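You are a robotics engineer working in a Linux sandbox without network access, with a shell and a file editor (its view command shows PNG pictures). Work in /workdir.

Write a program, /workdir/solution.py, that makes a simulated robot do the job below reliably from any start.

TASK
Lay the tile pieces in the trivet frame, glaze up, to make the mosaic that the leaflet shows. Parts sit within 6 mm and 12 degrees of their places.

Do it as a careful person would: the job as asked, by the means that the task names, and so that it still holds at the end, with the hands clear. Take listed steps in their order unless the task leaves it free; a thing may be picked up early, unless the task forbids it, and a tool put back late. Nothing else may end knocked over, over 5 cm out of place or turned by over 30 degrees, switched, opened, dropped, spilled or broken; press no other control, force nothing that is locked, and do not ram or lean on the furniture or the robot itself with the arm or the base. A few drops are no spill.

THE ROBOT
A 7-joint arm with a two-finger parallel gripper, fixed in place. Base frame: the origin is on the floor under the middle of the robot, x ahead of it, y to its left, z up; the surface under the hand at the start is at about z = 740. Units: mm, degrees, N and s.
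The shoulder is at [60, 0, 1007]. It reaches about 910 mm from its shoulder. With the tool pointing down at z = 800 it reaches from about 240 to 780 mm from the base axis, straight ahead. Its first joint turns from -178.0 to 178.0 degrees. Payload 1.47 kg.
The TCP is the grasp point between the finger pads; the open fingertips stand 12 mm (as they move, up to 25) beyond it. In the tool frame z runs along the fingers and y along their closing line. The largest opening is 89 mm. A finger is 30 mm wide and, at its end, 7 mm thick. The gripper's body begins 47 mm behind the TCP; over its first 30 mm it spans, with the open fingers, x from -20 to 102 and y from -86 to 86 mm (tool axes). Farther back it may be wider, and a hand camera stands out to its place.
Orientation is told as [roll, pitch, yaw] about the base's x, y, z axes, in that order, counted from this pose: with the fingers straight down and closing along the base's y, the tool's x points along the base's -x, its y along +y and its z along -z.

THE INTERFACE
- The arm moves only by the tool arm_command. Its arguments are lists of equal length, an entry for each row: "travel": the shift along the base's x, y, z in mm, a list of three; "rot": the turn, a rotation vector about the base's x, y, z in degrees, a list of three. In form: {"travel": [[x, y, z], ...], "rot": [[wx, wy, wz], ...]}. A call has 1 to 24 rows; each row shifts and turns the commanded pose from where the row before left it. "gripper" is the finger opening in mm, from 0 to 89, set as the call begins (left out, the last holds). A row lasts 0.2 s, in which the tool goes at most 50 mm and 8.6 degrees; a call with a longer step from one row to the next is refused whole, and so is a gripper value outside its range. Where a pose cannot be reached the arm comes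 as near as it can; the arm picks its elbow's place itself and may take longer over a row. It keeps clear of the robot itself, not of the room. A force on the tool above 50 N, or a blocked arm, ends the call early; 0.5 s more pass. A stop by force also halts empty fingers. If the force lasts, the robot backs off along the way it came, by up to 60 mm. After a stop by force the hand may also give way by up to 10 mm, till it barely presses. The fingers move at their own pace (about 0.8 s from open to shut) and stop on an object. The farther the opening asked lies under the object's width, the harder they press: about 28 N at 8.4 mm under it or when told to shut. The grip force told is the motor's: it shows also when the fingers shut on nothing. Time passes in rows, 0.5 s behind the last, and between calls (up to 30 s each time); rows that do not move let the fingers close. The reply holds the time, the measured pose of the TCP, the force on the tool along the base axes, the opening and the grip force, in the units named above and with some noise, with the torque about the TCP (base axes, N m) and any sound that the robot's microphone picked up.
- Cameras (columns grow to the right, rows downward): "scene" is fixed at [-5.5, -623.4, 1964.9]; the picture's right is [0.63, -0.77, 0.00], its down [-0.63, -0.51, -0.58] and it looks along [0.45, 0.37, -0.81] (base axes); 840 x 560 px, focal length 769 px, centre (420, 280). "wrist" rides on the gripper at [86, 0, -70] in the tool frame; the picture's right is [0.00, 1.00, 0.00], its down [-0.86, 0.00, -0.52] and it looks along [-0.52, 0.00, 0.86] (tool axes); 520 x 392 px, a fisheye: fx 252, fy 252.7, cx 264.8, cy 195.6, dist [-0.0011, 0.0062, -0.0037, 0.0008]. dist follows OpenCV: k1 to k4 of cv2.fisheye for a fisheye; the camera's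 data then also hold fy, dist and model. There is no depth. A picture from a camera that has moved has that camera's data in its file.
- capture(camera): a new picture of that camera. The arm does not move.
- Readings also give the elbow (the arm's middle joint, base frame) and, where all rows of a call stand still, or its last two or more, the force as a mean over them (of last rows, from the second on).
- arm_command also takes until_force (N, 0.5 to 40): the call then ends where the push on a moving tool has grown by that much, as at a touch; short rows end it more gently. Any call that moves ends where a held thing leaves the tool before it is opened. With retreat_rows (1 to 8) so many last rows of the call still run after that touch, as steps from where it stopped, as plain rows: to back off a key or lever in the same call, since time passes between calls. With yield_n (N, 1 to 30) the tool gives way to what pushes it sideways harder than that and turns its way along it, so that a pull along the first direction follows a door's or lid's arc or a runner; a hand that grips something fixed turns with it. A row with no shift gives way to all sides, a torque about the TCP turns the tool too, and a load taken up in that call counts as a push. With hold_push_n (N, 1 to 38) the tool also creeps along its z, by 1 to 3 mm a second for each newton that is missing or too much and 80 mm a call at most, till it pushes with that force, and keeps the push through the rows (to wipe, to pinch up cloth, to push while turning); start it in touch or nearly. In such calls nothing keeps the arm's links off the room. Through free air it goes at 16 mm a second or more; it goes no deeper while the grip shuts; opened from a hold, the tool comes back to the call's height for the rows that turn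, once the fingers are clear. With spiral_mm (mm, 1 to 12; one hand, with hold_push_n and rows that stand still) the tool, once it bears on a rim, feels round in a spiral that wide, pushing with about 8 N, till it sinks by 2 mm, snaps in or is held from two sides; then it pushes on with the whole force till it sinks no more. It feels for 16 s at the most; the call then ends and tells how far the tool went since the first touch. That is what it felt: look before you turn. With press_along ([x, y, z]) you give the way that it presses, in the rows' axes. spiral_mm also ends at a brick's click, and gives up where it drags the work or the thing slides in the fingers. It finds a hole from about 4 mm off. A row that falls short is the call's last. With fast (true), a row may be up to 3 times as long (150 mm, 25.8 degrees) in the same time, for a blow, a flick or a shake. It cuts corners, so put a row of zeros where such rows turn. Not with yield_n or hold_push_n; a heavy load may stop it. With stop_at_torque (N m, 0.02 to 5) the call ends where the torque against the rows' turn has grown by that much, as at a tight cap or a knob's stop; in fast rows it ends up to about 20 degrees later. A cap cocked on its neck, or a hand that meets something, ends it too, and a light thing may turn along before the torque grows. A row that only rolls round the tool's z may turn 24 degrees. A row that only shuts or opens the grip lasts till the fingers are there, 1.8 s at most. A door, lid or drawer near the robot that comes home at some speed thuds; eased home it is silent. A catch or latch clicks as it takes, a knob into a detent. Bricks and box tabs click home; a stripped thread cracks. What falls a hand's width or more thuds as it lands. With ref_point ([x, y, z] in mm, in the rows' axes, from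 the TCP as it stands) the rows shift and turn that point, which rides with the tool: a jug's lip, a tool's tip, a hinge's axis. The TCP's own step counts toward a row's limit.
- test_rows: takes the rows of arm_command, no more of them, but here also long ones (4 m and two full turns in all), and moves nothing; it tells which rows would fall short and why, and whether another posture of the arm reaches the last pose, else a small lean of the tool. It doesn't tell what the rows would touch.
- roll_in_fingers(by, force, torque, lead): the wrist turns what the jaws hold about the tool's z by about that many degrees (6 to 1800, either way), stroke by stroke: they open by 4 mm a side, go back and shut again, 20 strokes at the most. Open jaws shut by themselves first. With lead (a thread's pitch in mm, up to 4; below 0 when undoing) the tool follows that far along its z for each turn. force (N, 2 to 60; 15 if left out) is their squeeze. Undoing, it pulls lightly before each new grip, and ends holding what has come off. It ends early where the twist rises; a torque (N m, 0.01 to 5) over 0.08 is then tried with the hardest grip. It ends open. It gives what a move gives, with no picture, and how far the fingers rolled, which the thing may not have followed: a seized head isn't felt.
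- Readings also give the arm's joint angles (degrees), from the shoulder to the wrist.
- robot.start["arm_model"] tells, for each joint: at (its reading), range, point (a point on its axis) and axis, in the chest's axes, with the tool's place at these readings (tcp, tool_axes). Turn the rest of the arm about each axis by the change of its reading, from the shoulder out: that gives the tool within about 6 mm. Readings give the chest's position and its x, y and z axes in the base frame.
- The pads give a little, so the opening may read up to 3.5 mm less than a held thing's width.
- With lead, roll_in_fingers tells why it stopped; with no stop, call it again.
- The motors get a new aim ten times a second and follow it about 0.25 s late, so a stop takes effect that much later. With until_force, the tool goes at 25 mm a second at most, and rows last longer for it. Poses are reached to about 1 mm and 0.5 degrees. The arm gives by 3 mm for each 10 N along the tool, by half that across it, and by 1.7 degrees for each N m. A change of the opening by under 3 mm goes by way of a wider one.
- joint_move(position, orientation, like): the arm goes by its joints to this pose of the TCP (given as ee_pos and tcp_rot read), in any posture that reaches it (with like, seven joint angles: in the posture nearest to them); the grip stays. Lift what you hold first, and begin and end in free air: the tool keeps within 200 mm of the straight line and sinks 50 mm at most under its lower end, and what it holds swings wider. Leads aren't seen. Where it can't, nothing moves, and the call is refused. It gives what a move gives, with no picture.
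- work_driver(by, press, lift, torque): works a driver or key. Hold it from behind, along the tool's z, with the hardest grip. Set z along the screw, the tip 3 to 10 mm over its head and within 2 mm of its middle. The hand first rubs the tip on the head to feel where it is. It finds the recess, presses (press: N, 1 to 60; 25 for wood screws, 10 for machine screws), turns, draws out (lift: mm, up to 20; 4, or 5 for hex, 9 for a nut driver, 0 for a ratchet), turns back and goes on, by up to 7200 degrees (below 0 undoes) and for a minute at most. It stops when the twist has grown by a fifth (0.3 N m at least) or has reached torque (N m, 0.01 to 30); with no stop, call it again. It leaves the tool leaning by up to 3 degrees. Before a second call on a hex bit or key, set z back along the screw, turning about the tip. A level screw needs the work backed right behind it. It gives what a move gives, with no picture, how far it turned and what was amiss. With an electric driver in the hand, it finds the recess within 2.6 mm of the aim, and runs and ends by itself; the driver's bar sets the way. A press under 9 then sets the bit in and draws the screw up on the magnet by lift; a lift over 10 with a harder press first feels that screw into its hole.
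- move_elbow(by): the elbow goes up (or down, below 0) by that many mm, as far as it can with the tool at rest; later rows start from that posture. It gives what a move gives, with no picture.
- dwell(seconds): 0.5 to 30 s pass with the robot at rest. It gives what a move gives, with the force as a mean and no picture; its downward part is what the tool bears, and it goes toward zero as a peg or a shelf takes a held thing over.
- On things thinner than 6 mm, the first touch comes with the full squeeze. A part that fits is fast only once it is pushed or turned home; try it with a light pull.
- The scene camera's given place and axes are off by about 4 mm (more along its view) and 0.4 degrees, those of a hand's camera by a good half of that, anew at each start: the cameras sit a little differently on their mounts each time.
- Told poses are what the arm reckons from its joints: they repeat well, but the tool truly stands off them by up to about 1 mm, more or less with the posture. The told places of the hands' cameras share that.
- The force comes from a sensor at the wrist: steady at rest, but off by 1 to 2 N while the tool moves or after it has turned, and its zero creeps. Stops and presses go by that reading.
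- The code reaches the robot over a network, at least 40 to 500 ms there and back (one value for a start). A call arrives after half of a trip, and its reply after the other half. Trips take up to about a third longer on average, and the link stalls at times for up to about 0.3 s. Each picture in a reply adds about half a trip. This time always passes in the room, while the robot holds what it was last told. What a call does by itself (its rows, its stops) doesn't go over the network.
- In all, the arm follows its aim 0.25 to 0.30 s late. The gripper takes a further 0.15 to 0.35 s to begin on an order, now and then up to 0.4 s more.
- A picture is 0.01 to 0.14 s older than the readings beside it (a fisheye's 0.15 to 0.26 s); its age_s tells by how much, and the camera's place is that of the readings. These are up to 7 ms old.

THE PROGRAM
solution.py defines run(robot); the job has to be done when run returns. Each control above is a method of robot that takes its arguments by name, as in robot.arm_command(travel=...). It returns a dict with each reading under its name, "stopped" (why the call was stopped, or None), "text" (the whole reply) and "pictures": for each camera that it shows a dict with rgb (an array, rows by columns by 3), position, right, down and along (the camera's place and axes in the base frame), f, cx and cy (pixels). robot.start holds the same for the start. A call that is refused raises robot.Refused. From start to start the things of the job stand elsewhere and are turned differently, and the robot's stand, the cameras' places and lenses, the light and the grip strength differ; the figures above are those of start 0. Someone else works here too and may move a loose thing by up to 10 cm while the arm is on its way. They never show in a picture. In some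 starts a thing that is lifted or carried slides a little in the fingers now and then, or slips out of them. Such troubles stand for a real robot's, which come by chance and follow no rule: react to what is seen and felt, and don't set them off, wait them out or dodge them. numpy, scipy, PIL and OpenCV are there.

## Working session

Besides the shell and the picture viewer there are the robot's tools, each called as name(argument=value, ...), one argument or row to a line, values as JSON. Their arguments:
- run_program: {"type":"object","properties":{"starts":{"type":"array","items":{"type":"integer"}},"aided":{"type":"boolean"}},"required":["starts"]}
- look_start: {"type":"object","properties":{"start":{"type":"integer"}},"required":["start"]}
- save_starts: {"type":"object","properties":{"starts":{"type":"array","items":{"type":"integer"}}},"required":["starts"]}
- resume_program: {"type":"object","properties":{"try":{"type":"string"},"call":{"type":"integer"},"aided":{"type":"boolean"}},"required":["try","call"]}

Start 0 reads:
time: 0.0
ee_pos: [465.8, 261.1, 987.8]
tcp_rot: [0.0, 0.0, 0.1]
ft_force: [0.0, 0.0, 0.0]
moment: [0.0, 0.0, 0.0]
grip_width: 88.7
grip_force: 0.1
joint angles: [25.5, 1.7, 7.3, 111.5, -0.2, 66.8, -147.2]
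elbow: [112.1, 32.0, 1298.1]
chest position: [-0.1, 0.3, 1007.1]
chest axes: [[1.0, 0.0004, 0.0], [-0.0004, 1.0, 0.0], [0.0, 0.0, 1.0]]
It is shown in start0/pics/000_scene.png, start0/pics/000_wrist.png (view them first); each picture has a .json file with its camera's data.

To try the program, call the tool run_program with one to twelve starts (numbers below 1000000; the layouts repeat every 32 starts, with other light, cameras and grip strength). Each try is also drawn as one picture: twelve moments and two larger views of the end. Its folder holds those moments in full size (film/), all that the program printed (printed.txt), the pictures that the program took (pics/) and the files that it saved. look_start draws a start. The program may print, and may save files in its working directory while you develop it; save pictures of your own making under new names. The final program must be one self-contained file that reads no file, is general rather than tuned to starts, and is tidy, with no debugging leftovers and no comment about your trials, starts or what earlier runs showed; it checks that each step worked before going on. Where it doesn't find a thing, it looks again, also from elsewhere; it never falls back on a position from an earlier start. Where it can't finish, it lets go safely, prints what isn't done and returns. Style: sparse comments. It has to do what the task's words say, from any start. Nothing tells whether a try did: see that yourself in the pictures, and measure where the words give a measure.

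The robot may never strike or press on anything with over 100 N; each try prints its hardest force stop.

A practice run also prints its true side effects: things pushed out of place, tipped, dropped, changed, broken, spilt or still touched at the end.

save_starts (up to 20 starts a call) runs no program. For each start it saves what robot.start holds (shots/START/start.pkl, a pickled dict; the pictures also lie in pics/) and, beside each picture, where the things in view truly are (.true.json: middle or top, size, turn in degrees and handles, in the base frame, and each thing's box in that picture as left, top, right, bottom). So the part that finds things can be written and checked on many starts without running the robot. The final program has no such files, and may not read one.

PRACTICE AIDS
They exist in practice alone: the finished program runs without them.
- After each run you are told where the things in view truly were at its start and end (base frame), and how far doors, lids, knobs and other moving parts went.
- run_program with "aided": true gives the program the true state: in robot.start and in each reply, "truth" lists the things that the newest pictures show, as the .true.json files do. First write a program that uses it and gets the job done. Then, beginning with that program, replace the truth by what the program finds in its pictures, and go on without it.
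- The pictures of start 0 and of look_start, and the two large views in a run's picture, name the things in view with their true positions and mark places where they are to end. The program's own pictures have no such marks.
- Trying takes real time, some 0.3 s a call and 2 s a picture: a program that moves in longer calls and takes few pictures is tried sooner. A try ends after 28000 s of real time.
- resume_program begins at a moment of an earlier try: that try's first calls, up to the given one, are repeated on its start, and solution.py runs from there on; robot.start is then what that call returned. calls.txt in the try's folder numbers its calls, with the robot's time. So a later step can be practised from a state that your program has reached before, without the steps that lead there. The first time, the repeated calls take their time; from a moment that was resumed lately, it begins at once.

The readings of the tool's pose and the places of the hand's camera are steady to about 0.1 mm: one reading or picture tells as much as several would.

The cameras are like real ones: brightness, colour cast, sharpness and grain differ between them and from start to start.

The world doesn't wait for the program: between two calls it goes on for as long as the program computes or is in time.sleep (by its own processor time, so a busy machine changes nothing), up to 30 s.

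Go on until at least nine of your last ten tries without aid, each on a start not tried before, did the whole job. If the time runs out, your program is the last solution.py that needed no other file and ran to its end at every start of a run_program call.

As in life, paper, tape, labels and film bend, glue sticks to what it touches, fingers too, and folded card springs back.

```bash
cd /workdir; ls -laR . | head -50; cat start0/pics/*.json; nproc; free -g; python3 -V
```

```text
.:
total 16
drwxr-xr-x  4 agent agent 4096 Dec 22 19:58 .
drwxr-xr-x 22 root  root  4096 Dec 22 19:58 ..
drwxr-xr-x  2 agent agent 4096 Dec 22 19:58 pics
drwxr-xr-x  3 agent agent 4096 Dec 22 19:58 start0

./pics:
total 8
drwxr-xr-x 2 agent agent 4096 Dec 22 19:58 .
drwxr-xr-x 4 agent agent 4096 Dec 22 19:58 ..

./start0:
total 12
drwxr-xr-x 3 agent agent 4096 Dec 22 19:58 .
drwxr-xr-x 4 agent agent 4096 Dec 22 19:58 ..
drwxr-xr-x 2 agent agent 4096 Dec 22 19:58 pics

./start0/pics:
total 988
drwxr-xr-x 2 agent agent   4096 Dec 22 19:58 .
drwxr-xr-x 3 agent agent   4096 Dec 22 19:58 ..
-rw-r--r-- 1 agent agent    195 Jan  1  1970 000_scene.json
-rw-r--r-- 1 agent agent 696228 Jan  1  1970 000_scene.png
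-rw-r--r-- 1 agent agent    268 Jan  1  1970 000_wrist.json
-rw-r--r-- 1 agent agent 297496 Jan  1  1970 000_wrist.png
{"position": [-5.5, -623.4, 1964.9], "right": [0.6335, -0.7737, 0.0], "down": [-0.6283, -0.5144, -0.5836], "along": [0.4516, 0.3697, -0.812], "f": 769.3, "cx": 420.0, "cy": 280.0, "age_s": 0.101}{"position": [380.4, 260.5, 1058.1], "right": [-0.0029, 1.0, 0.0007], "down": [0.8573, 0.0021, 0.515], "along": [0.515, 0.0021, -0.8573], "f": 252.0, "cx": 264.8, "cy": 195.6, "fy": 252.7, "dist": [-0.0011, 0.0062, -0.0037, 0.0008], "model": "fisheye", "age_s": 0.172}2
               total        used        free      shared  buff/cache   available
Mem:               3           0           3           0           0           3
Swap:              0           0           0
Python 3.13.15
```

View /workdir/start0/pics/000_scene.png

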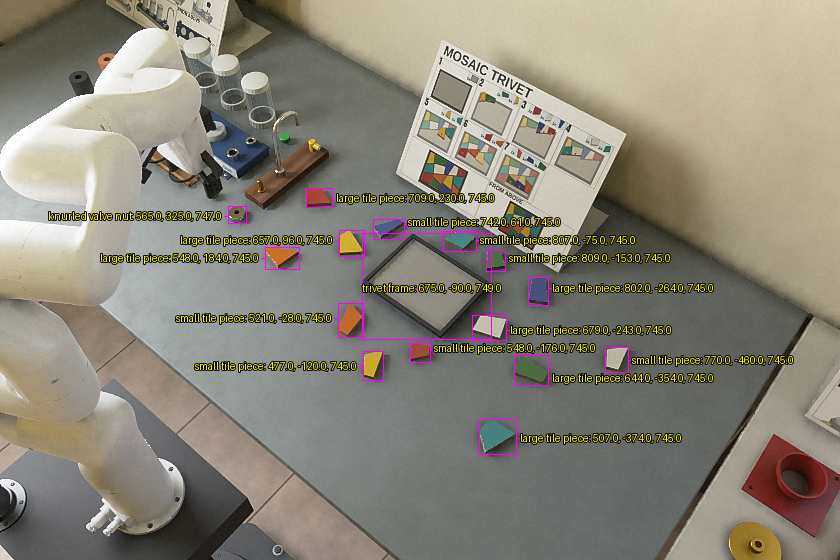

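View /workdir/start0/pics/000_wrist.png

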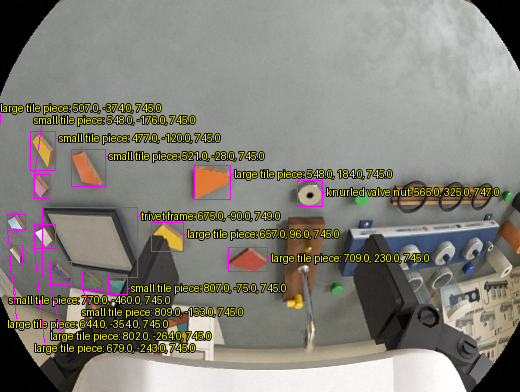

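save_starts(
  starts=[0,1,2,3,4,5,6,7,8,9,10,11,12,13,14,15],
)

```text
shots/0: start.pkl, pics/000_scene.true.json, pics/000_wrist.true.json
shots/1: start.pkl, pics/000_scene.true.json, pics/000_wrist.true.json
shots/2: start.pkl, pics/000_scene.true.json, pics/000_wrist.true.json
shots/3: start.pkl, pics/000_scene.true.json, pics/000_wrist.true.json
shots/4: start.pkl, pics/000_scene.true.json, pics/000_wrist.true.json
shots/5: start.pkl, pics/000_scene.true.json, pics/000_wrist.true.json
shots/6: start.pkl, pics/000_scene.true.json, pics/000_wrist.true.json
shots/7: start.pkl, pics/000_scene.true.json, pics/000_wrist.true.json
shots/8: start.pkl, pics/000_scene.true.json, pics/000_wrist.true.json
shots/9: start.pkl, pics/000_scene.true.json, pics/000_wrist.true.json
shots/10: start.pkl, pics/000_scene.true.json, pics/000_wrist.true.json
shots/11: start.pkl, pics/000_scene.true.json, pics/000_wrist.true.json
shots/12: start.pkl, pics/000_scene.true.json, pics/000_wrist.true.json
shots/13: start.pkl, pics/000_scene.true.json, pics/000_wrist.true.json
shots/14: start.pkl, pics/000_scene.true.json, pics/000_wrist.true.json
shots/15: start.pkl, pics/000_scene.true.json, pics/000_wrist.true.json
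```

look_start(
  start=1,
)

```text
time: 0.0
ee_pos: [418.6, 331.5, 1049.0]
tcp_rot: [0.0, 0.0, 0.0]
ft_force: [0.0, 0.0, 0.0]
moment: [0.0, 0.0, 0.0]
grip_width: 88.9
grip_force: 0.1
joint angles: [41.0, 1.7, 1.8, 101.4, -0.1, 76.8, -137.2]
elbow: [105.1, 41.1, 1297.9]
chest position: [-0.0, -0.0, 1006.9]
chest axes: [[1.0, 0.0, 0.0], [0.0, 1.0, 0.0], [0.0, 0.0, 1.0]]
pictures: runs/002_start1/pics/000_scene.png, runs/002_start1/pics/000_wrist.png
```

```bash
cd /workdir; ls -R shots/0 runs; cat shots/0/pics/000_scene.true.json; python3 -c "
import pickle
s=pickle.load(open('shots/0/start.pkl','rb'))
for k,v in s.items():
    if k!='pictures': print(k,v)
for k,v in s['pictures'].items(): print(k,{a:(b if a!='rgb' else b.shape) for a,b in v.items()})
"; pip list 2>/dev/null
```

```text
runs:
002_start1

runs/002_start1:
pics

runs/002_start1/pics:
000_scene.json
000_scene.png
000_wrist.json
000_wrist.png

shots/0:
pics
start.pkl

shots/0/pics:
000_scene.json
000_scene.png
000_scene.true.json
000_wrist.json
000_wrist.png
000_wrist.true.json
{"time_s": 0.0, "things": [{"name": "trivet frame", "centre": [675.0, -90.0, 749.0], "size": [196.0, 156.0, 17.0], "yaw": -90.0, "tilt": 0, "foot_top_z": [740.0, 757.0], "box": [362, 233, 491, 339]}, {"name": "small tile piece", "centre": [548.0, -176.0, 745.0], "size": [35.0, 35.0, 10.0], "yaw": -61.0, "tilt": 0, "foot_top_z": [740.0, 750.0], "box": [410, 343, 430, 362]}, {"name": "small tile piece", "centre": [770.0, -460.0, 745.0], "size": [36.0, 53.0, 10.0], "yaw": 113.0, "tilt": 0, "foot_top_z": [740.0, 750.0], "box": [605, 347, 628, 372]}, {"name": "small tile piece", "centre": [477.0, -120.0, 745.0], "size": [30.0, 58.0, 10.0], "yaw": 113.0, "tilt": 0, "foot_top_z": [740.0, 750.0], "box": [363, 351, 383, 380]}, {"name": "small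 tile piece", "centre": [742.0, 61.0, 745.0], "size": [32.0, 60.0, 10.0], "yaw": 72.0, "tilt": 0, "foot_top_z": [740.0, 750.0], "box": [373, 219, 404, 239]}, {"name": "small tile piece", "centre": [809.0, -153.0, 745.0], "size": [45.0, 37.0, 10.0], "yaw": 50.0, "tilt": 0, "foot_top_z": [740.0, 750.0], "box": [486, 250, 505, 271]}, {"name": "small tile piece", "centre": [521.0, -28.0, 745.0], "size": [37.0, 60.0, 10.0], "yaw": -83.0, "tilt": 0, "foot_top_z": [740.0, 750.0], "box": [338, 303, 363, 337]}, {"name": "small tile piece", "centre": [807.0, -75.0, 745.0], "size": [42.0, 60.0, 10.0], "yaw": -107.0, "tilt": 0, "foot_top_z": [740.0, 750.0], "box": [443, 231, 476, 251]}, {"name": "large tile piece", "centre": [548.0, 184.0, 745.0], "size": [55.0, 51.0, 10.0], "yaw": -87.0, "tilt": 0, "foot_top_z": [740.0, 750.0], "box": [265, 247, 299, 269]}, {"name": "large tile piece", "centre": [644.0, -354.0, 745.0], "size": [61.0, 37.0, 10.0], "yaw": -88.0, "tilt": 0, "foot_top_z": [740.0, 750.0], "box": [514, 355, 548, 385]}, {"name": "large tile piece", "centre": [802.0, -264.0, 745.0], "size": [61.0, 36.0, 10.0], "yaw": 39.0, "tilt": 0, "foot_top_z": [740.0, 750.0], "box": [528, 277, 548, 305]}, {"name": "large tile piece", "centre": [657.0, 96.0, 745.0], "size": [47.0, 62.0, 10.0], "yaw": -35.0, "tilt": 0, "foot_top_z": [740.0, 750.0], "box": [339, 230, 364, 256]}, {"name": "large tile piece", "centre": [709.0, 230.0, 745.0], "size": [45.0, 53.0, 10.0], "yaw": -135.0, "tilt": 0, "foot_top_z": [740.0, 750.0], "box": [306, 188, 332, 207]}, {"name": "large tile piece", "centre": [507.0, -374.0, 745.0], "size": [45.0, 63.0, 10.0], "yaw": -109.0, "tilt": 0, "foot_top_z": [740.0, 750.0], "box": [479, 419, 516, 454]}, {"name": "large tile piece", "centre": [679.0, -243.0, 745.0], "size":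 [56.0, 56.0, 10.0], "yaw": 94.0, "tilt": 0, "foot_top_z": [740.0, 750.0], "box": [472, 315, 506, 340]}, {"name": "knurled valve nut", "centre": [565.0, 325.0, 747.0], "size": [34.0, 34.0, 15.0], "yaw": -90.0, "tilt": 0, "foot_top_z": [740.0, 755.0], "box": [228, 206, 246, 223]}]}stopped None
text time: 0.0
ee_pos: [465.8, 261.1, 987.8]
tcp_rot: [0.0, 0.0, 0.1]
ft_force: [0.0, 0.0, 0.0]
moment: [0.0, 0.0, 0.0]
grip_width: 88.7
grip_force: 0.1
joint angles: [25.5, 1.7, 7.3, 111.5, -0.2, 66.8, -147.2]
elbow: [112.1, 32.0, 1298.1]
chest position: [-0.1, 0.3, 1007.1]
chest axes: [[1.0, 0.0004, 0.0], [-0.0004, 1.0, 0.0], [0.0, 0.0, 1.0]]
time 0.0
ee_pos [465.8, 261.1, 987.8]
tcp_rot [0.0, 0.0, 0.1]
ft_force [0.0, 0.0, 0.0]
moment [0.0, 0.0, 0.0]
grip_width 88.7
grip_force 0.1
joint angles [25.5, 1.7, 7.3, 111.5, -0.2, 66.8, -147.2]
elbow [112.1, 32.0, 1298.1]
chest position [-0.1, 0.3, 1007.1]
chest axes [[1.0, 0.0004, 0.0], [-0.0004, 1.0, 0.0], [0.0, 0.0, 1.0]]
arm_model {'at': [25.54, 1.72, 7.27, 111.47, -0.23, 66.84, -147.21], 'range': [[-175.0, 175.0], [-116.0, 118.0], [-175.0, 175.0], [-3.0, 181.0], [-175.0, 175.0], [-95.0, 178.0], [-175.0, 175.0]], 'point': [[60.0, 0.0, 0.0], [60.0, 0.0, 0.0], [67.9, 3.8, 292.9], [112.0, 32.2, 291.3], [402.2, 219.5, 227.8], [402.2, 219.5, 227.8], [466.0, 260.8, 130.7]], 'axis': [[0.0, 0.0, 1.0], [-0.4311, 0.9023, 0.0], [0.0271, 0.0129, 0.9996], [-0.5418, 0.8405, 0.0038], [0.7719, 0.4993, -0.3936], [-0.5431, 0.8397, 0.0001], [-0.0003, -0.0001, -1.0]], 'slides': [False, False, False, False, False, False, False], 'tcp': [465.9, 260.8, -19.1], 'tool_axes': [[-1.0, -0.0019, 0.0003], [-0.0019, 1.0, -0.0001], [-0.0003, -0.0001, -1.0]]}
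scene {'position': array([  -5.5, -623.4, 1964.9]), 'right': array([ 0.6335, -0.7737,  0.    ]), 'down': array([-0.6283, -0.5144, -0.5836]), 'along': array([ 0.4516,  0.3697, -0.812 ]), 'f': 769.3, 'cx': 420.0, 'cy': 280.0, 'age_s': 0.101, 'rgb': (560, 840, 3)}
wrist {'position': array([ 380.4,  260.5, 1058.1]), 'right': array([-2.9e-03,  1.0e+00,  7.0e-04]), 'down': array([0.8573, 0.0021, 0.515 ]), 'along': array([ 0.515 ,  0.0021, -0.8573]), 'f': 252.0, 'cx': 264.8, 'cy': 195.6, 'fy': 252.7, 'dist': array([-0.0011,  0.0062, -0.0037,  0.0008]), 'model': 'fisheye', 'age_s': 0.172, 'rgb': (392, 520, 3)}
```

View /workdir/runs/002_start1/pics/000_scene.png

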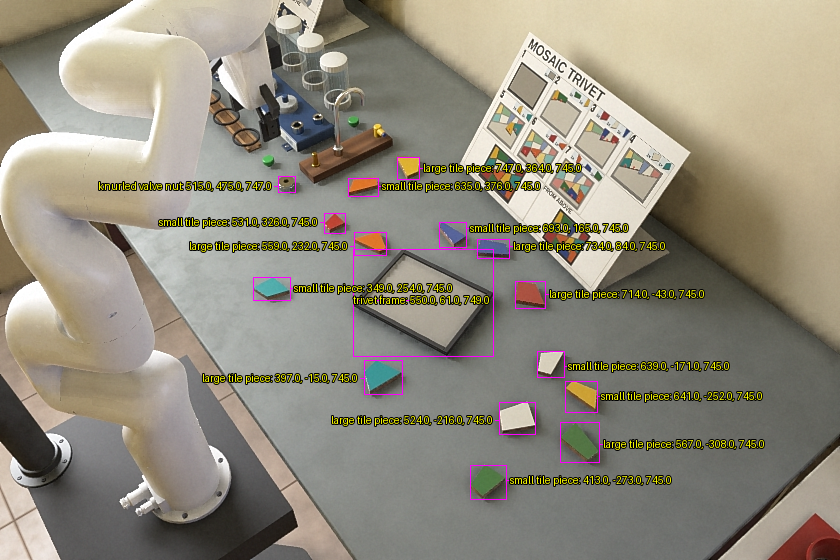

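```bash
cd /workdir; mkdir -p dev out; python3 -c "
import cv2,numpy as np
print(cv2.__version__, np.__version__)
import scipy; print(scipy.__version__)
for g in range(4):
    ims=[cv2.imread(f'shots/{i}/pics/000_scene.png') for i in range(g*4,g*4+4)]
    cv2.imwrite(f'out/m{g}.png',np.vstack([np.hstack(ims[:2]),np.hstack(ims[2:])]))
"
python3 - <<'E'
import json,pickle
for i in range(16):
    t=json.load(open(f'/workdir/shots/{i}/pics/000_scene.true.json'))['things']
    s=pickle.load(open(f'/workdir/shots/{i}/start.pkl','rb'))
    fr=[x for x in t if 'frame' in x['name']]
    tiles=[x for x in t if 'tile' in x['name']]
    import numpy as np
    c=np.array([x['centre'] for x in tiles])
    print(i,fr[0]['centre'],fr[0]['size'],fr[0]['yaw'],len(tiles),c.min(0),c.max(0),np.hypot(c[:,0],c[:,1]).max().round(),set(x['tilt'] for x in tiles),[x['name'] for x in t if 'tile' not in x['name'] and 'frame' not in x['name']], s['ee_pos'], s['pictures']['scene']['position'], s['pictures']['scene']['f'])
E
```

```text
4.12.0 2.3.5
1.16.1
0 [675.0, -90.0, 749.0] [196.0, 156.0, 17.0] -90.0 14 [ 477. -460.  745.] [809. 230. 745.] 897.0 {0} ['knurled valve nut'] [465.8, 261.1, 987.8] [  -5.5 -623.4 1964.9] 769.3
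1 [550.0, 61.0, 749.0] [196.0, 156.0, 17.0] -71.0 14 [ 349. -308.  745.] [747. 376. 745.] 831.0 {0} ['knurled valve nut'] [418.6, 331.5, 1049.0] [  26.4 -629.8 1812.3] 769.3
2 [625.0, -40.0, 749.0] [196.0, 156.0, 17.0] -90.0 14 [ 319. -409.  745.] [821. 257. 745.] 883.0 {0} ['knurled valve nut'] [404.1, 250.7, 1058.8] [  81.3 -665.1 1411.6] 742.0
3 [587.0, -73.0, 749.0] [196.0, 156.0, 17.0] -178.0 14 [ 431. -380.  745.] [814. 359. 745.] 859.0 {0} ['spout'] [450.9, 286.9, 1027.3] [ -44.7 -844.7 1649.4] 769.3
4 [611.0, -53.0, 749.0] [196.0, 156.0, 17.0] -88.0 14 [ 376. -383.  745.] [769. 251. 745.] 794.0 {0} ['knurled valve nut'] [442.8, 298.4, 1032.6] [ -83.  -924.2 1533.8] 769.3
5 [608.0, -231.0, 749.0] [196.0, 156.0, 17.0] -84.0 14 [ 355. -512.  745.] [803.  81. 745.] 898.0 {0} ['spout'] [433.2, 143.9, 1066.7] [ 289.5 -958.  1362.8] 703.1
6 [756.0, -20.0, 749.0] [196.0, 156.0, 17.0] 173.0 14 [ 455. -346.  745.] [832. 341. 745.] 891.0 {0} [] [340.5, 151.6, 1080.6] [ 326.4 -822.1 1380.9] 769.3
7 [482.0, -12.0, 749.0] [196.0, 156.0, 17.0] 11.0 14 [ 452. -350.  745.] [755. 218. 745.] 766.0 {0} ['spout'] [450.5, 231.1, 1079.1] [ 266.9 -742.9 1405.4] 732.0
8 [625.0, 60.0, 749.0] [196.0, 156.0, 17.0] -90.0 14 [ 368. -344.  745.] [795. 403. 745.] 848.0 {0} [] [440.6, -141.8, 1031.7] [ 160.7  712.3 1554.1] 769.3
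9 [643.0, 51.0, 749.0] [196.0, 156.0, 17.0] -89.0 14 [ 455. -271.  745.] [777. 436. 745.] 779.0 {0} [] [308.7, -232.8, 1013.5] [ 211.3  709.5 1526.4] 562.1
10 [681.0, 33.0, 749.0] [196.0, 156.0, 17.0] -102.0 14 [ 399. -313.  745.] [722. 350. 745.] 796.0 {0} ['knurled valve nut'] [276.0, 290.0, 1022.7] [ 180.5 -646.2 1480.1] 699.2
11 [649.0, -33.0, 749.0] [196.0, 156.0, 17.0] 3.0 14 [ 361. -363.  745.] [862. 318. 745.] 898.0 {0} ['knurled valve nut'] [386.6, 154.2, 1058.1] [  87.2 -562.8 1399.2] 736.6
12 [629.0, 151.0, 749.0] [196.0, 156.0, 17.0] -92.0 14 [ 363. -172.  745.] [772. 447. 745.] 826.0 {0} [] [401.1, 200.7, 1054.9] [ 213.3 -804.3 1657.5] 769.3
13 [628.0, 64.0, 749.0] [196.0, 156.0, 17.0] -92.0 14 [ 341. -348.  745.] [853. 380. 745.] 912.0 {0} ['knurled valve nut'] [380.6, 264.0, 1081.6] [ 155.9 -672.8 1413.6] 732.3
14 [544.0, -38.0, 749.0] [196.0, 156.0, 17.0] -94.0 14 [ 343. -409.  745.] [811. 270. 745.] 878.0 {0} [] [369.9, -349.4, 994.1] [ 185.3  666.2 1477.1] 689.6
15 [597.0, 28.0, 749.0] [196.0, 156.0, 17.0] -91.0 14 [ 367. -332.  745.] [772. 304. 745.] 830.0 {0} [] [389.0, -45.7, 1084.6] [ 133.5  505.9 1592.3] 665.9
```

View /workdir/out/m0.png

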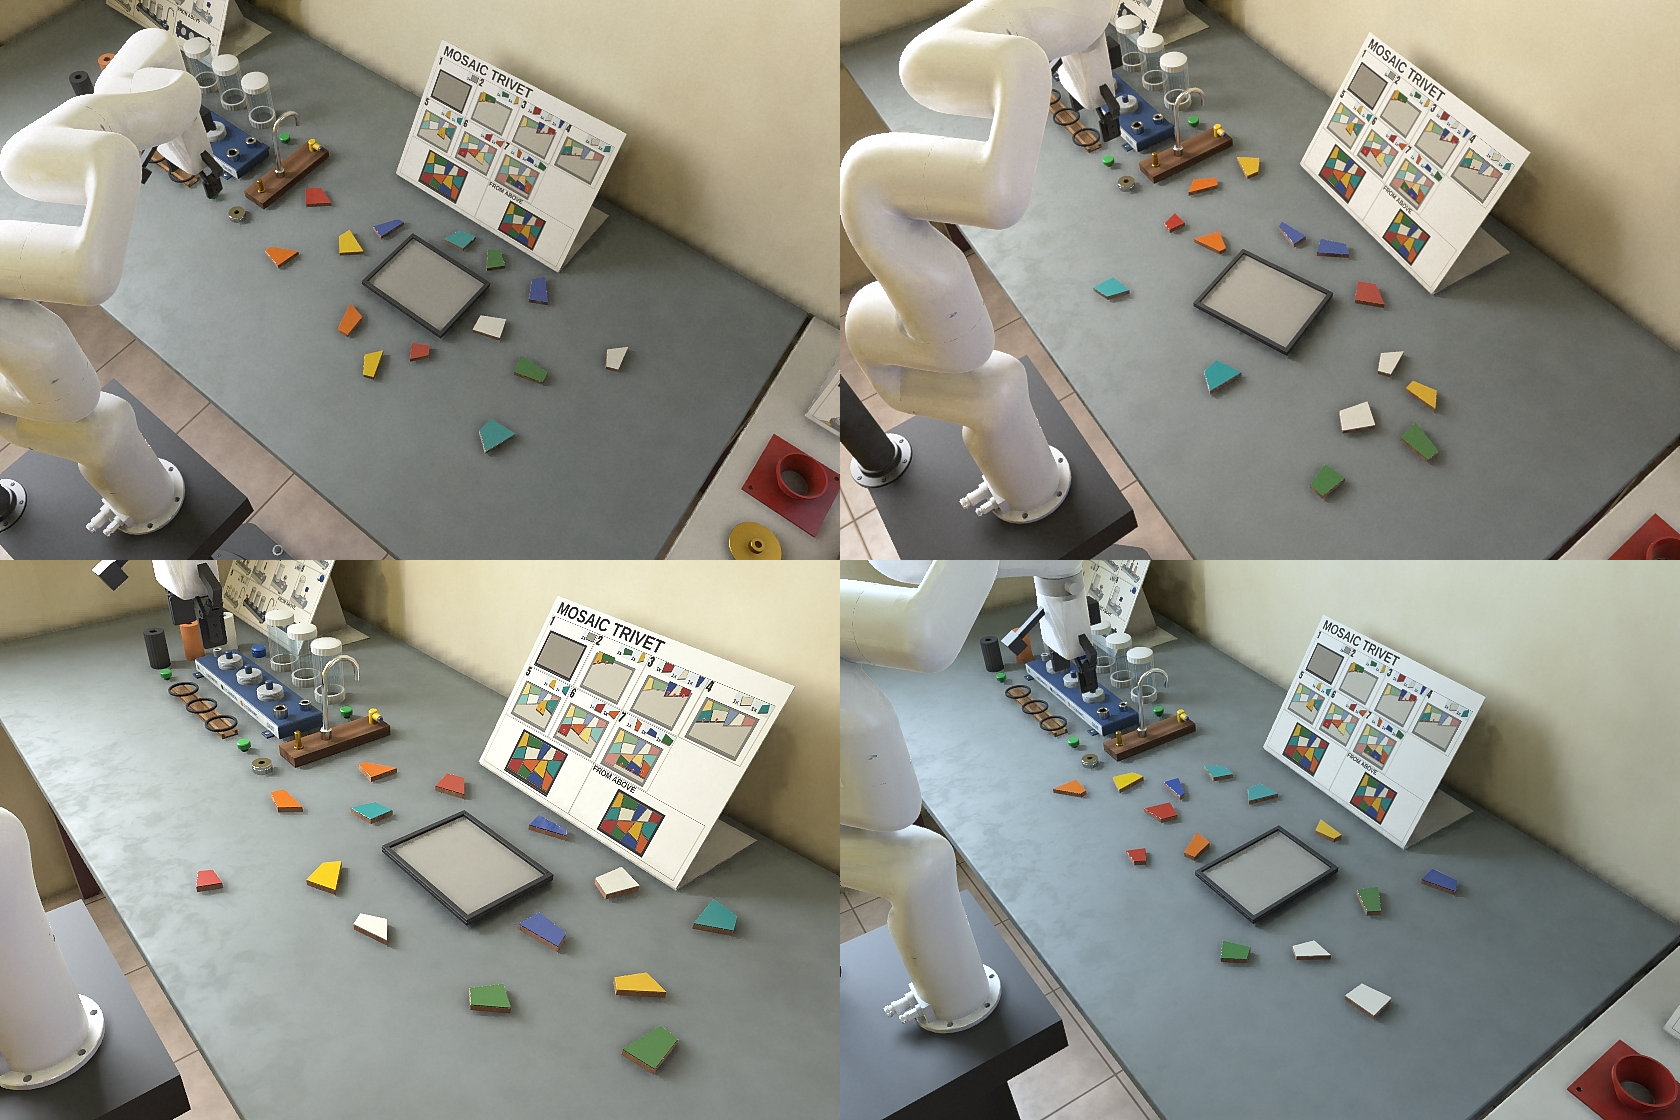

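View /workdir/out/m1.png

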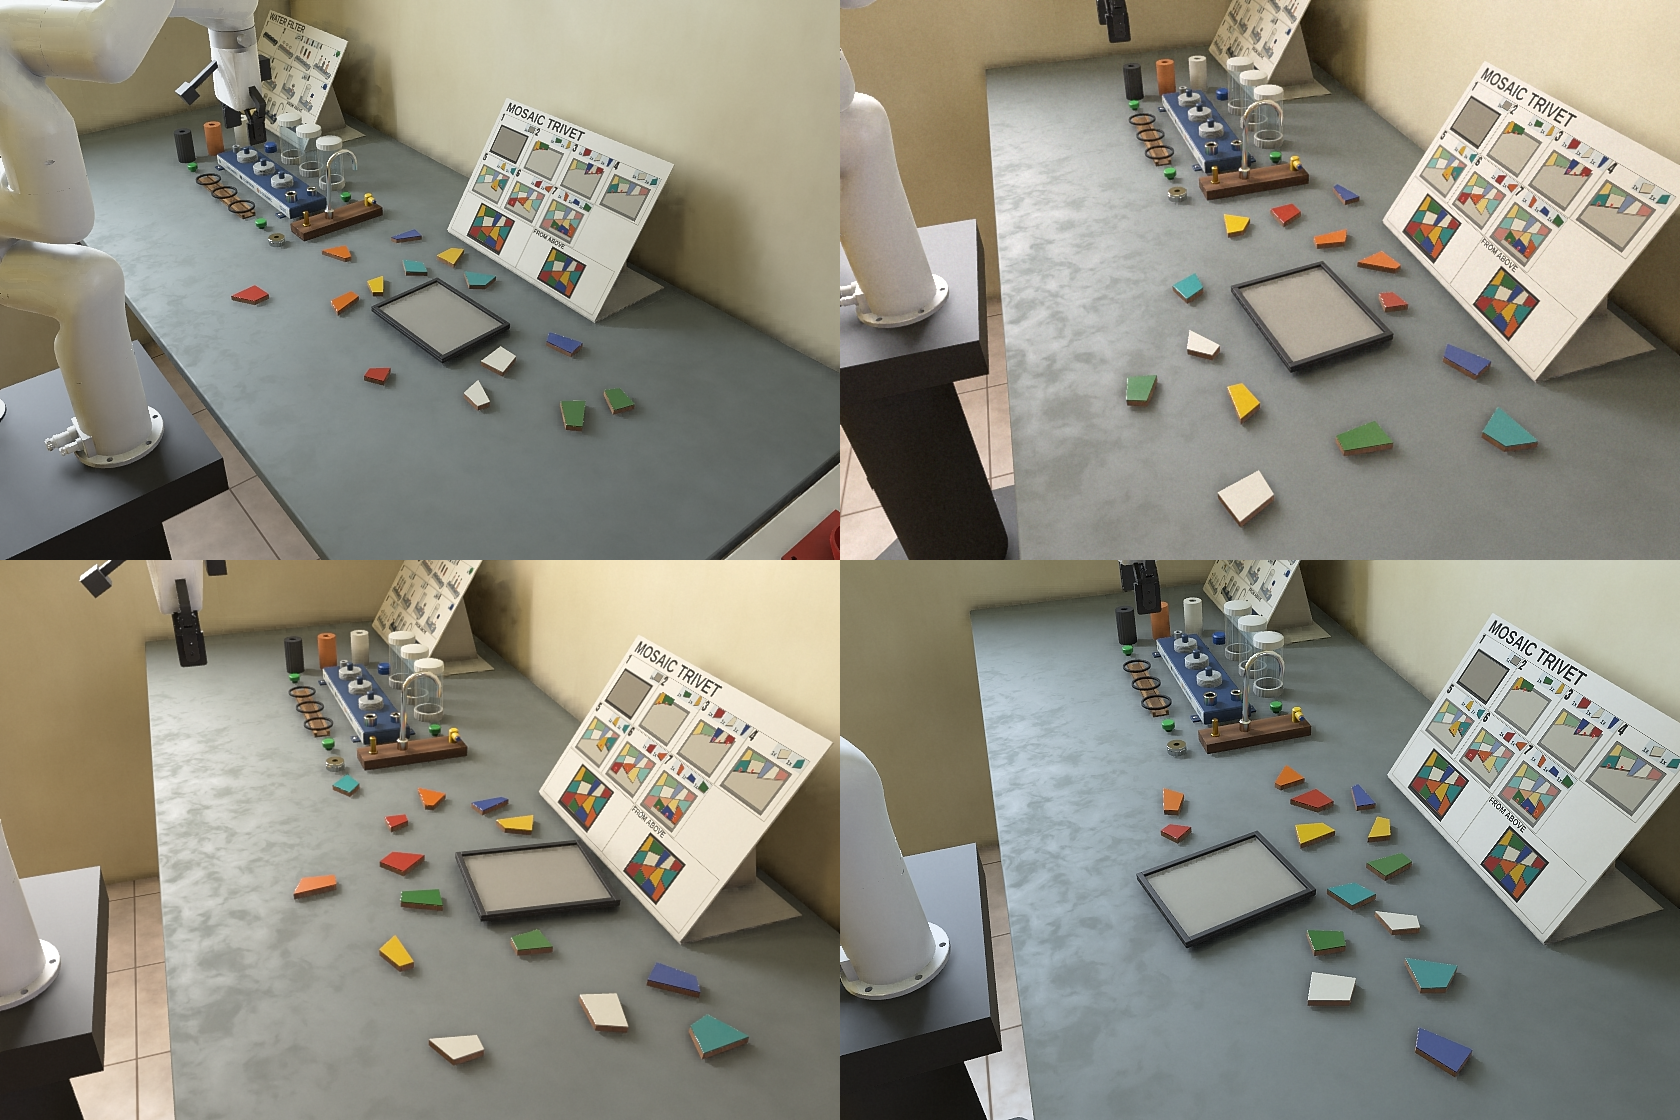

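```bash
cd /workdir; python3 - <<'E'
import json,pickle
for i in range(16):
    t=json.load(open(f'/workdir/shots/{i}/pics/000_scene.true.json'))['things']
    print(i,[tuple(int(v) for v in x['size'][:2]) for x in t if 'tile' in x['name']])
import cv2
im=cv2.imread('shots/5/pics/000_scene.png')
cv2.imwrite('out/l.png',cv2.resize(im[50:390,530:840],None,fx=4,fy=4,interpolation=cv2.INTER_CUBIC))
E
```

```text
0 [(35, 35), (36, 53), (30, 58), (32, 60), (45, 37), (37, 60), (42, 60), (55, 51), (61, 37), (61, 36), (47, 62), (45, 53), (45, 63), (56, 56)]
1 [(35, 35), (36, 53), (30, 58), (32, 60), (45, 37), (37, 60), (42, 60), (55, 51), (61, 37), (61, 36), (47, 62), (45, 53), (45, 63), (56, 56)]
2 [(35, 35), (36, 53), (30, 58), (32, 60), (45, 37), (37, 60), (42, 60), (55, 51), (61, 37), (61, 36), (47, 62), (45, 53), (45, 63), (56, 56)]
3 [(35, 35), (36, 53), (30, 58), (32, 60), (45, 37), (37, 60), (42, 60), (55, 51), (61, 37), (61, 36), (47, 62), (45, 53), (45, 63), (56, 56)]
4 [(35, 35), (36, 53), (30, 58), (32, 60), (45, 37), (37, 60), (42, 60), (55, 51), (61, 37), (61, 36), (47, 62), (45, 53), (45, 63), (56, 56)]
5 [(35, 35), (36, 53), (30, 58), (32, 60), (45, 37), (37, 60), (42, 60), (55, 51), (61, 37), (61, 36), (47, 62), (45, 53), (45, 63), (56, 56)]
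6 [(35, 35), (36, 53), (30, 58), (32, 60), (45, 37), (37, 60), (42, 60), (55, 51), (61, 37), (61, 36), (47, 62), (45, 53), (45, 63), (56, 56)]
7 [(35, 35), (36, 53), (30, 58), (32, 60), (45, 37), (37, 60), (42, 60), (55, 51), (61, 37), (61, 36), (47, 62), (45, 53), (45, 63), (56, 56)]
8 [(35, 35), (36, 53), (30, 58), (32, 60), (45, 37), (37, 60), (42, 60), (55, 51), (61, 37), (61, 36), (47, 62), (45, 53), (45, 63), (56, 56)]
9 [(35, 35), (36, 53), (30, 58), (32, 60), (45, 37), (37, 60), (42, 60), (55, 51), (61, 37), (61, 36), (47, 62), (45, 53), (45, 63), (56, 56)]
10 [(35, 35), (36, 53), (30, 58), (32, 60), (45, 37), (37, 60), (42, 60), (55, 51), (61, 37), (61, 36), (47, 62), (45, 53), (45, 63), (56, 56)]
11 [(35, 35), (36, 53), (30, 58), (32, 60), (45, 37), (37, 60), (42, 60), (55, 51), (61, 37), (61, 36), (47, 62), (45, 53), (45, 63), (56, 56)]
12 [(35, 35), (36, 53), (30, 58), (32, 60), (45, 37), (37, 60), (42, 60), (55, 51), (61, 37), (61, 36), (47, 62), (45, 53), (45, 63), (56, 56)]
13 [(35, 35), (36, 53), (30, 58), (32, 60), (45, 37), (37, 60), (42, 60), (55, 51), (61, 37), (61, 36), (47, 62), (45, 53), (45, 63), (56, 56)]
14 [(35, 35), (36, 53), (30, 58), (32, 60), (45, 37), (37, 60), (42, 60), (55, 51), (61, 37), (61, 36), (47, 62), (45, 53), (45, 63), (56, 56)]
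15 [(35, 35), (36, 53), (30, 58), (32, 60), (45, 37), (37, 60), (42, 60), (55, 51), (61, 37), (61, 36), (47, 62), (45, 53), (45, 63), (56, 56)]
```

View /workdir/out/l.png

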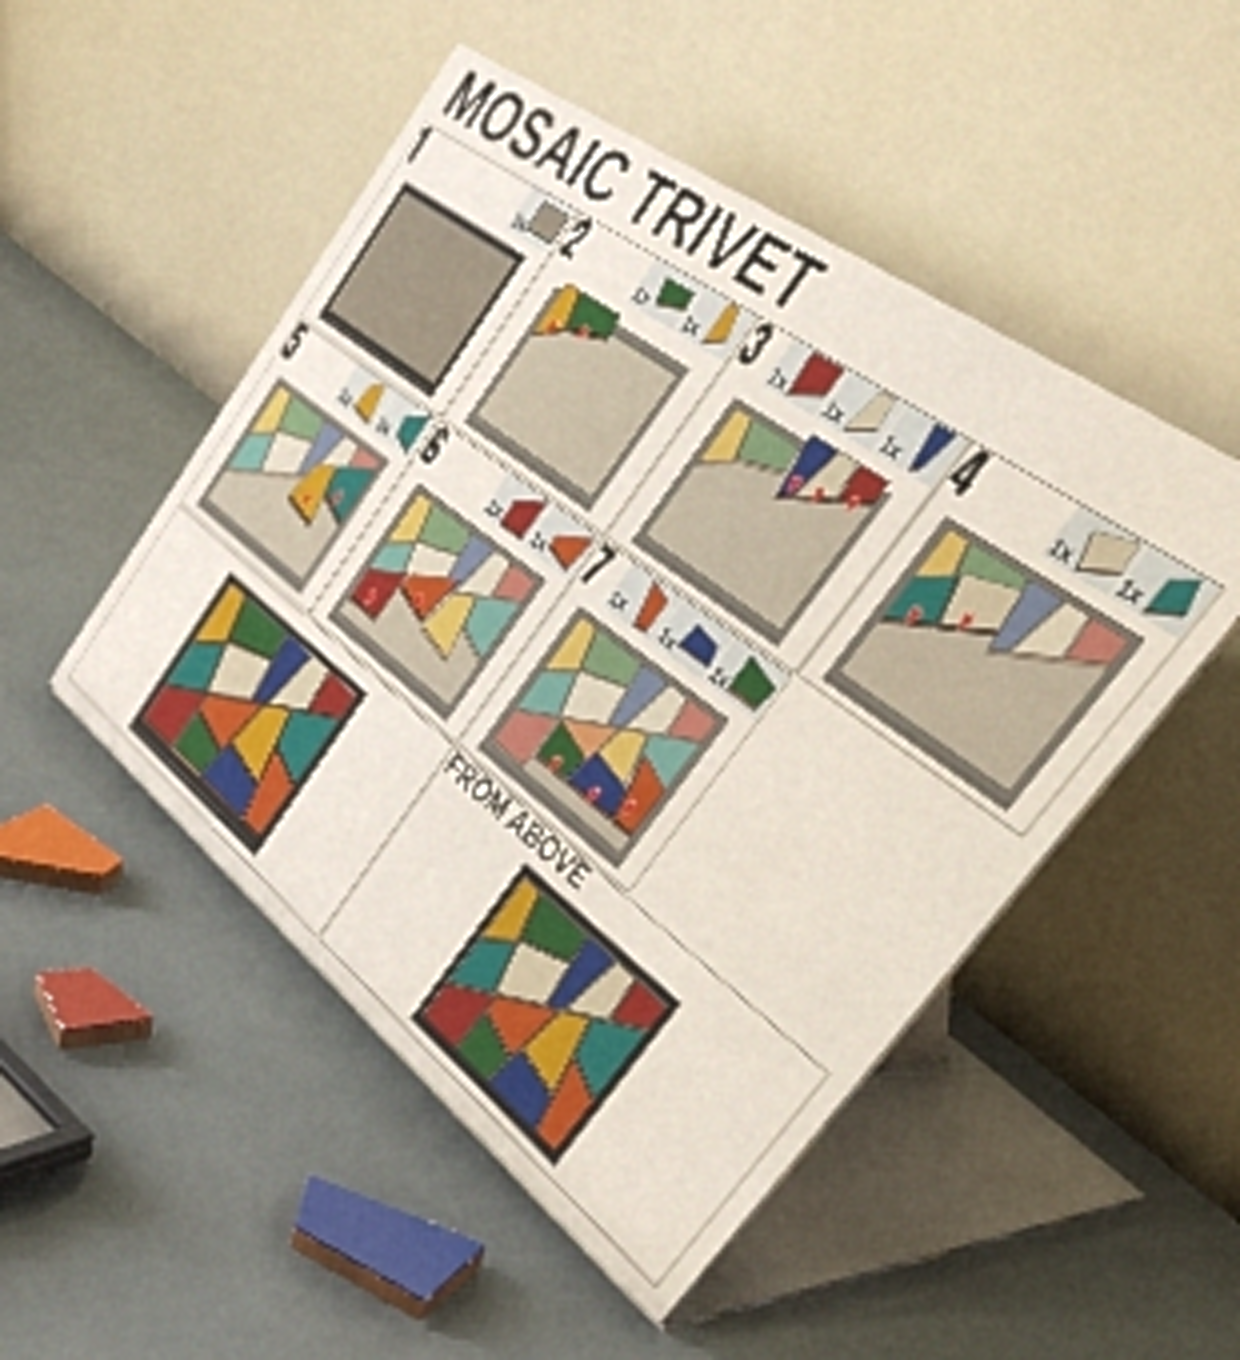

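View /workdir/out/m2.png

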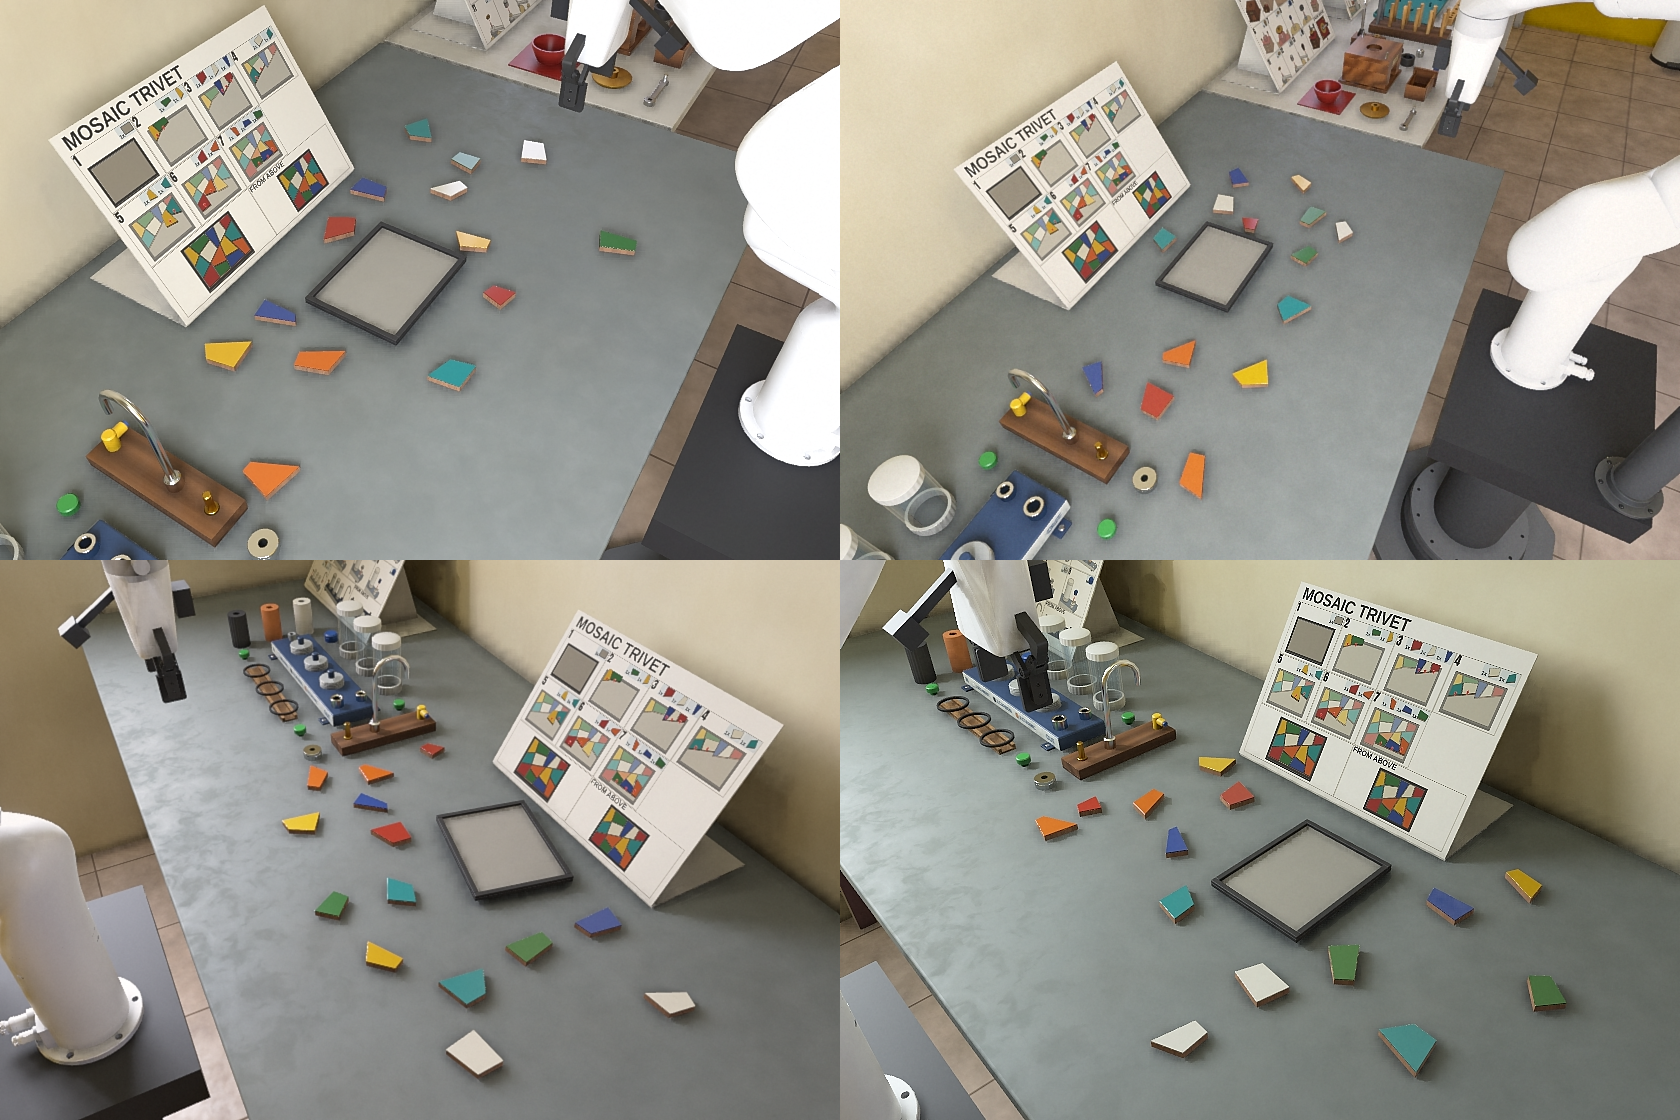

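save_starts(
  starts=[16,17,18,19],
)

```text
shots/16: start.pkl, pics/000_scene.true.json, pics/000_wrist.true.json
shots/17: start.pkl, pics/000_scene.true.json, pics/000_wrist.true.json
shots/18: start.pkl, pics/000_scene.true.json, pics/000_wrist.true.json
shots/19: start.pkl, pics/000_scene.true.json, pics/000_wrist.true.json
```

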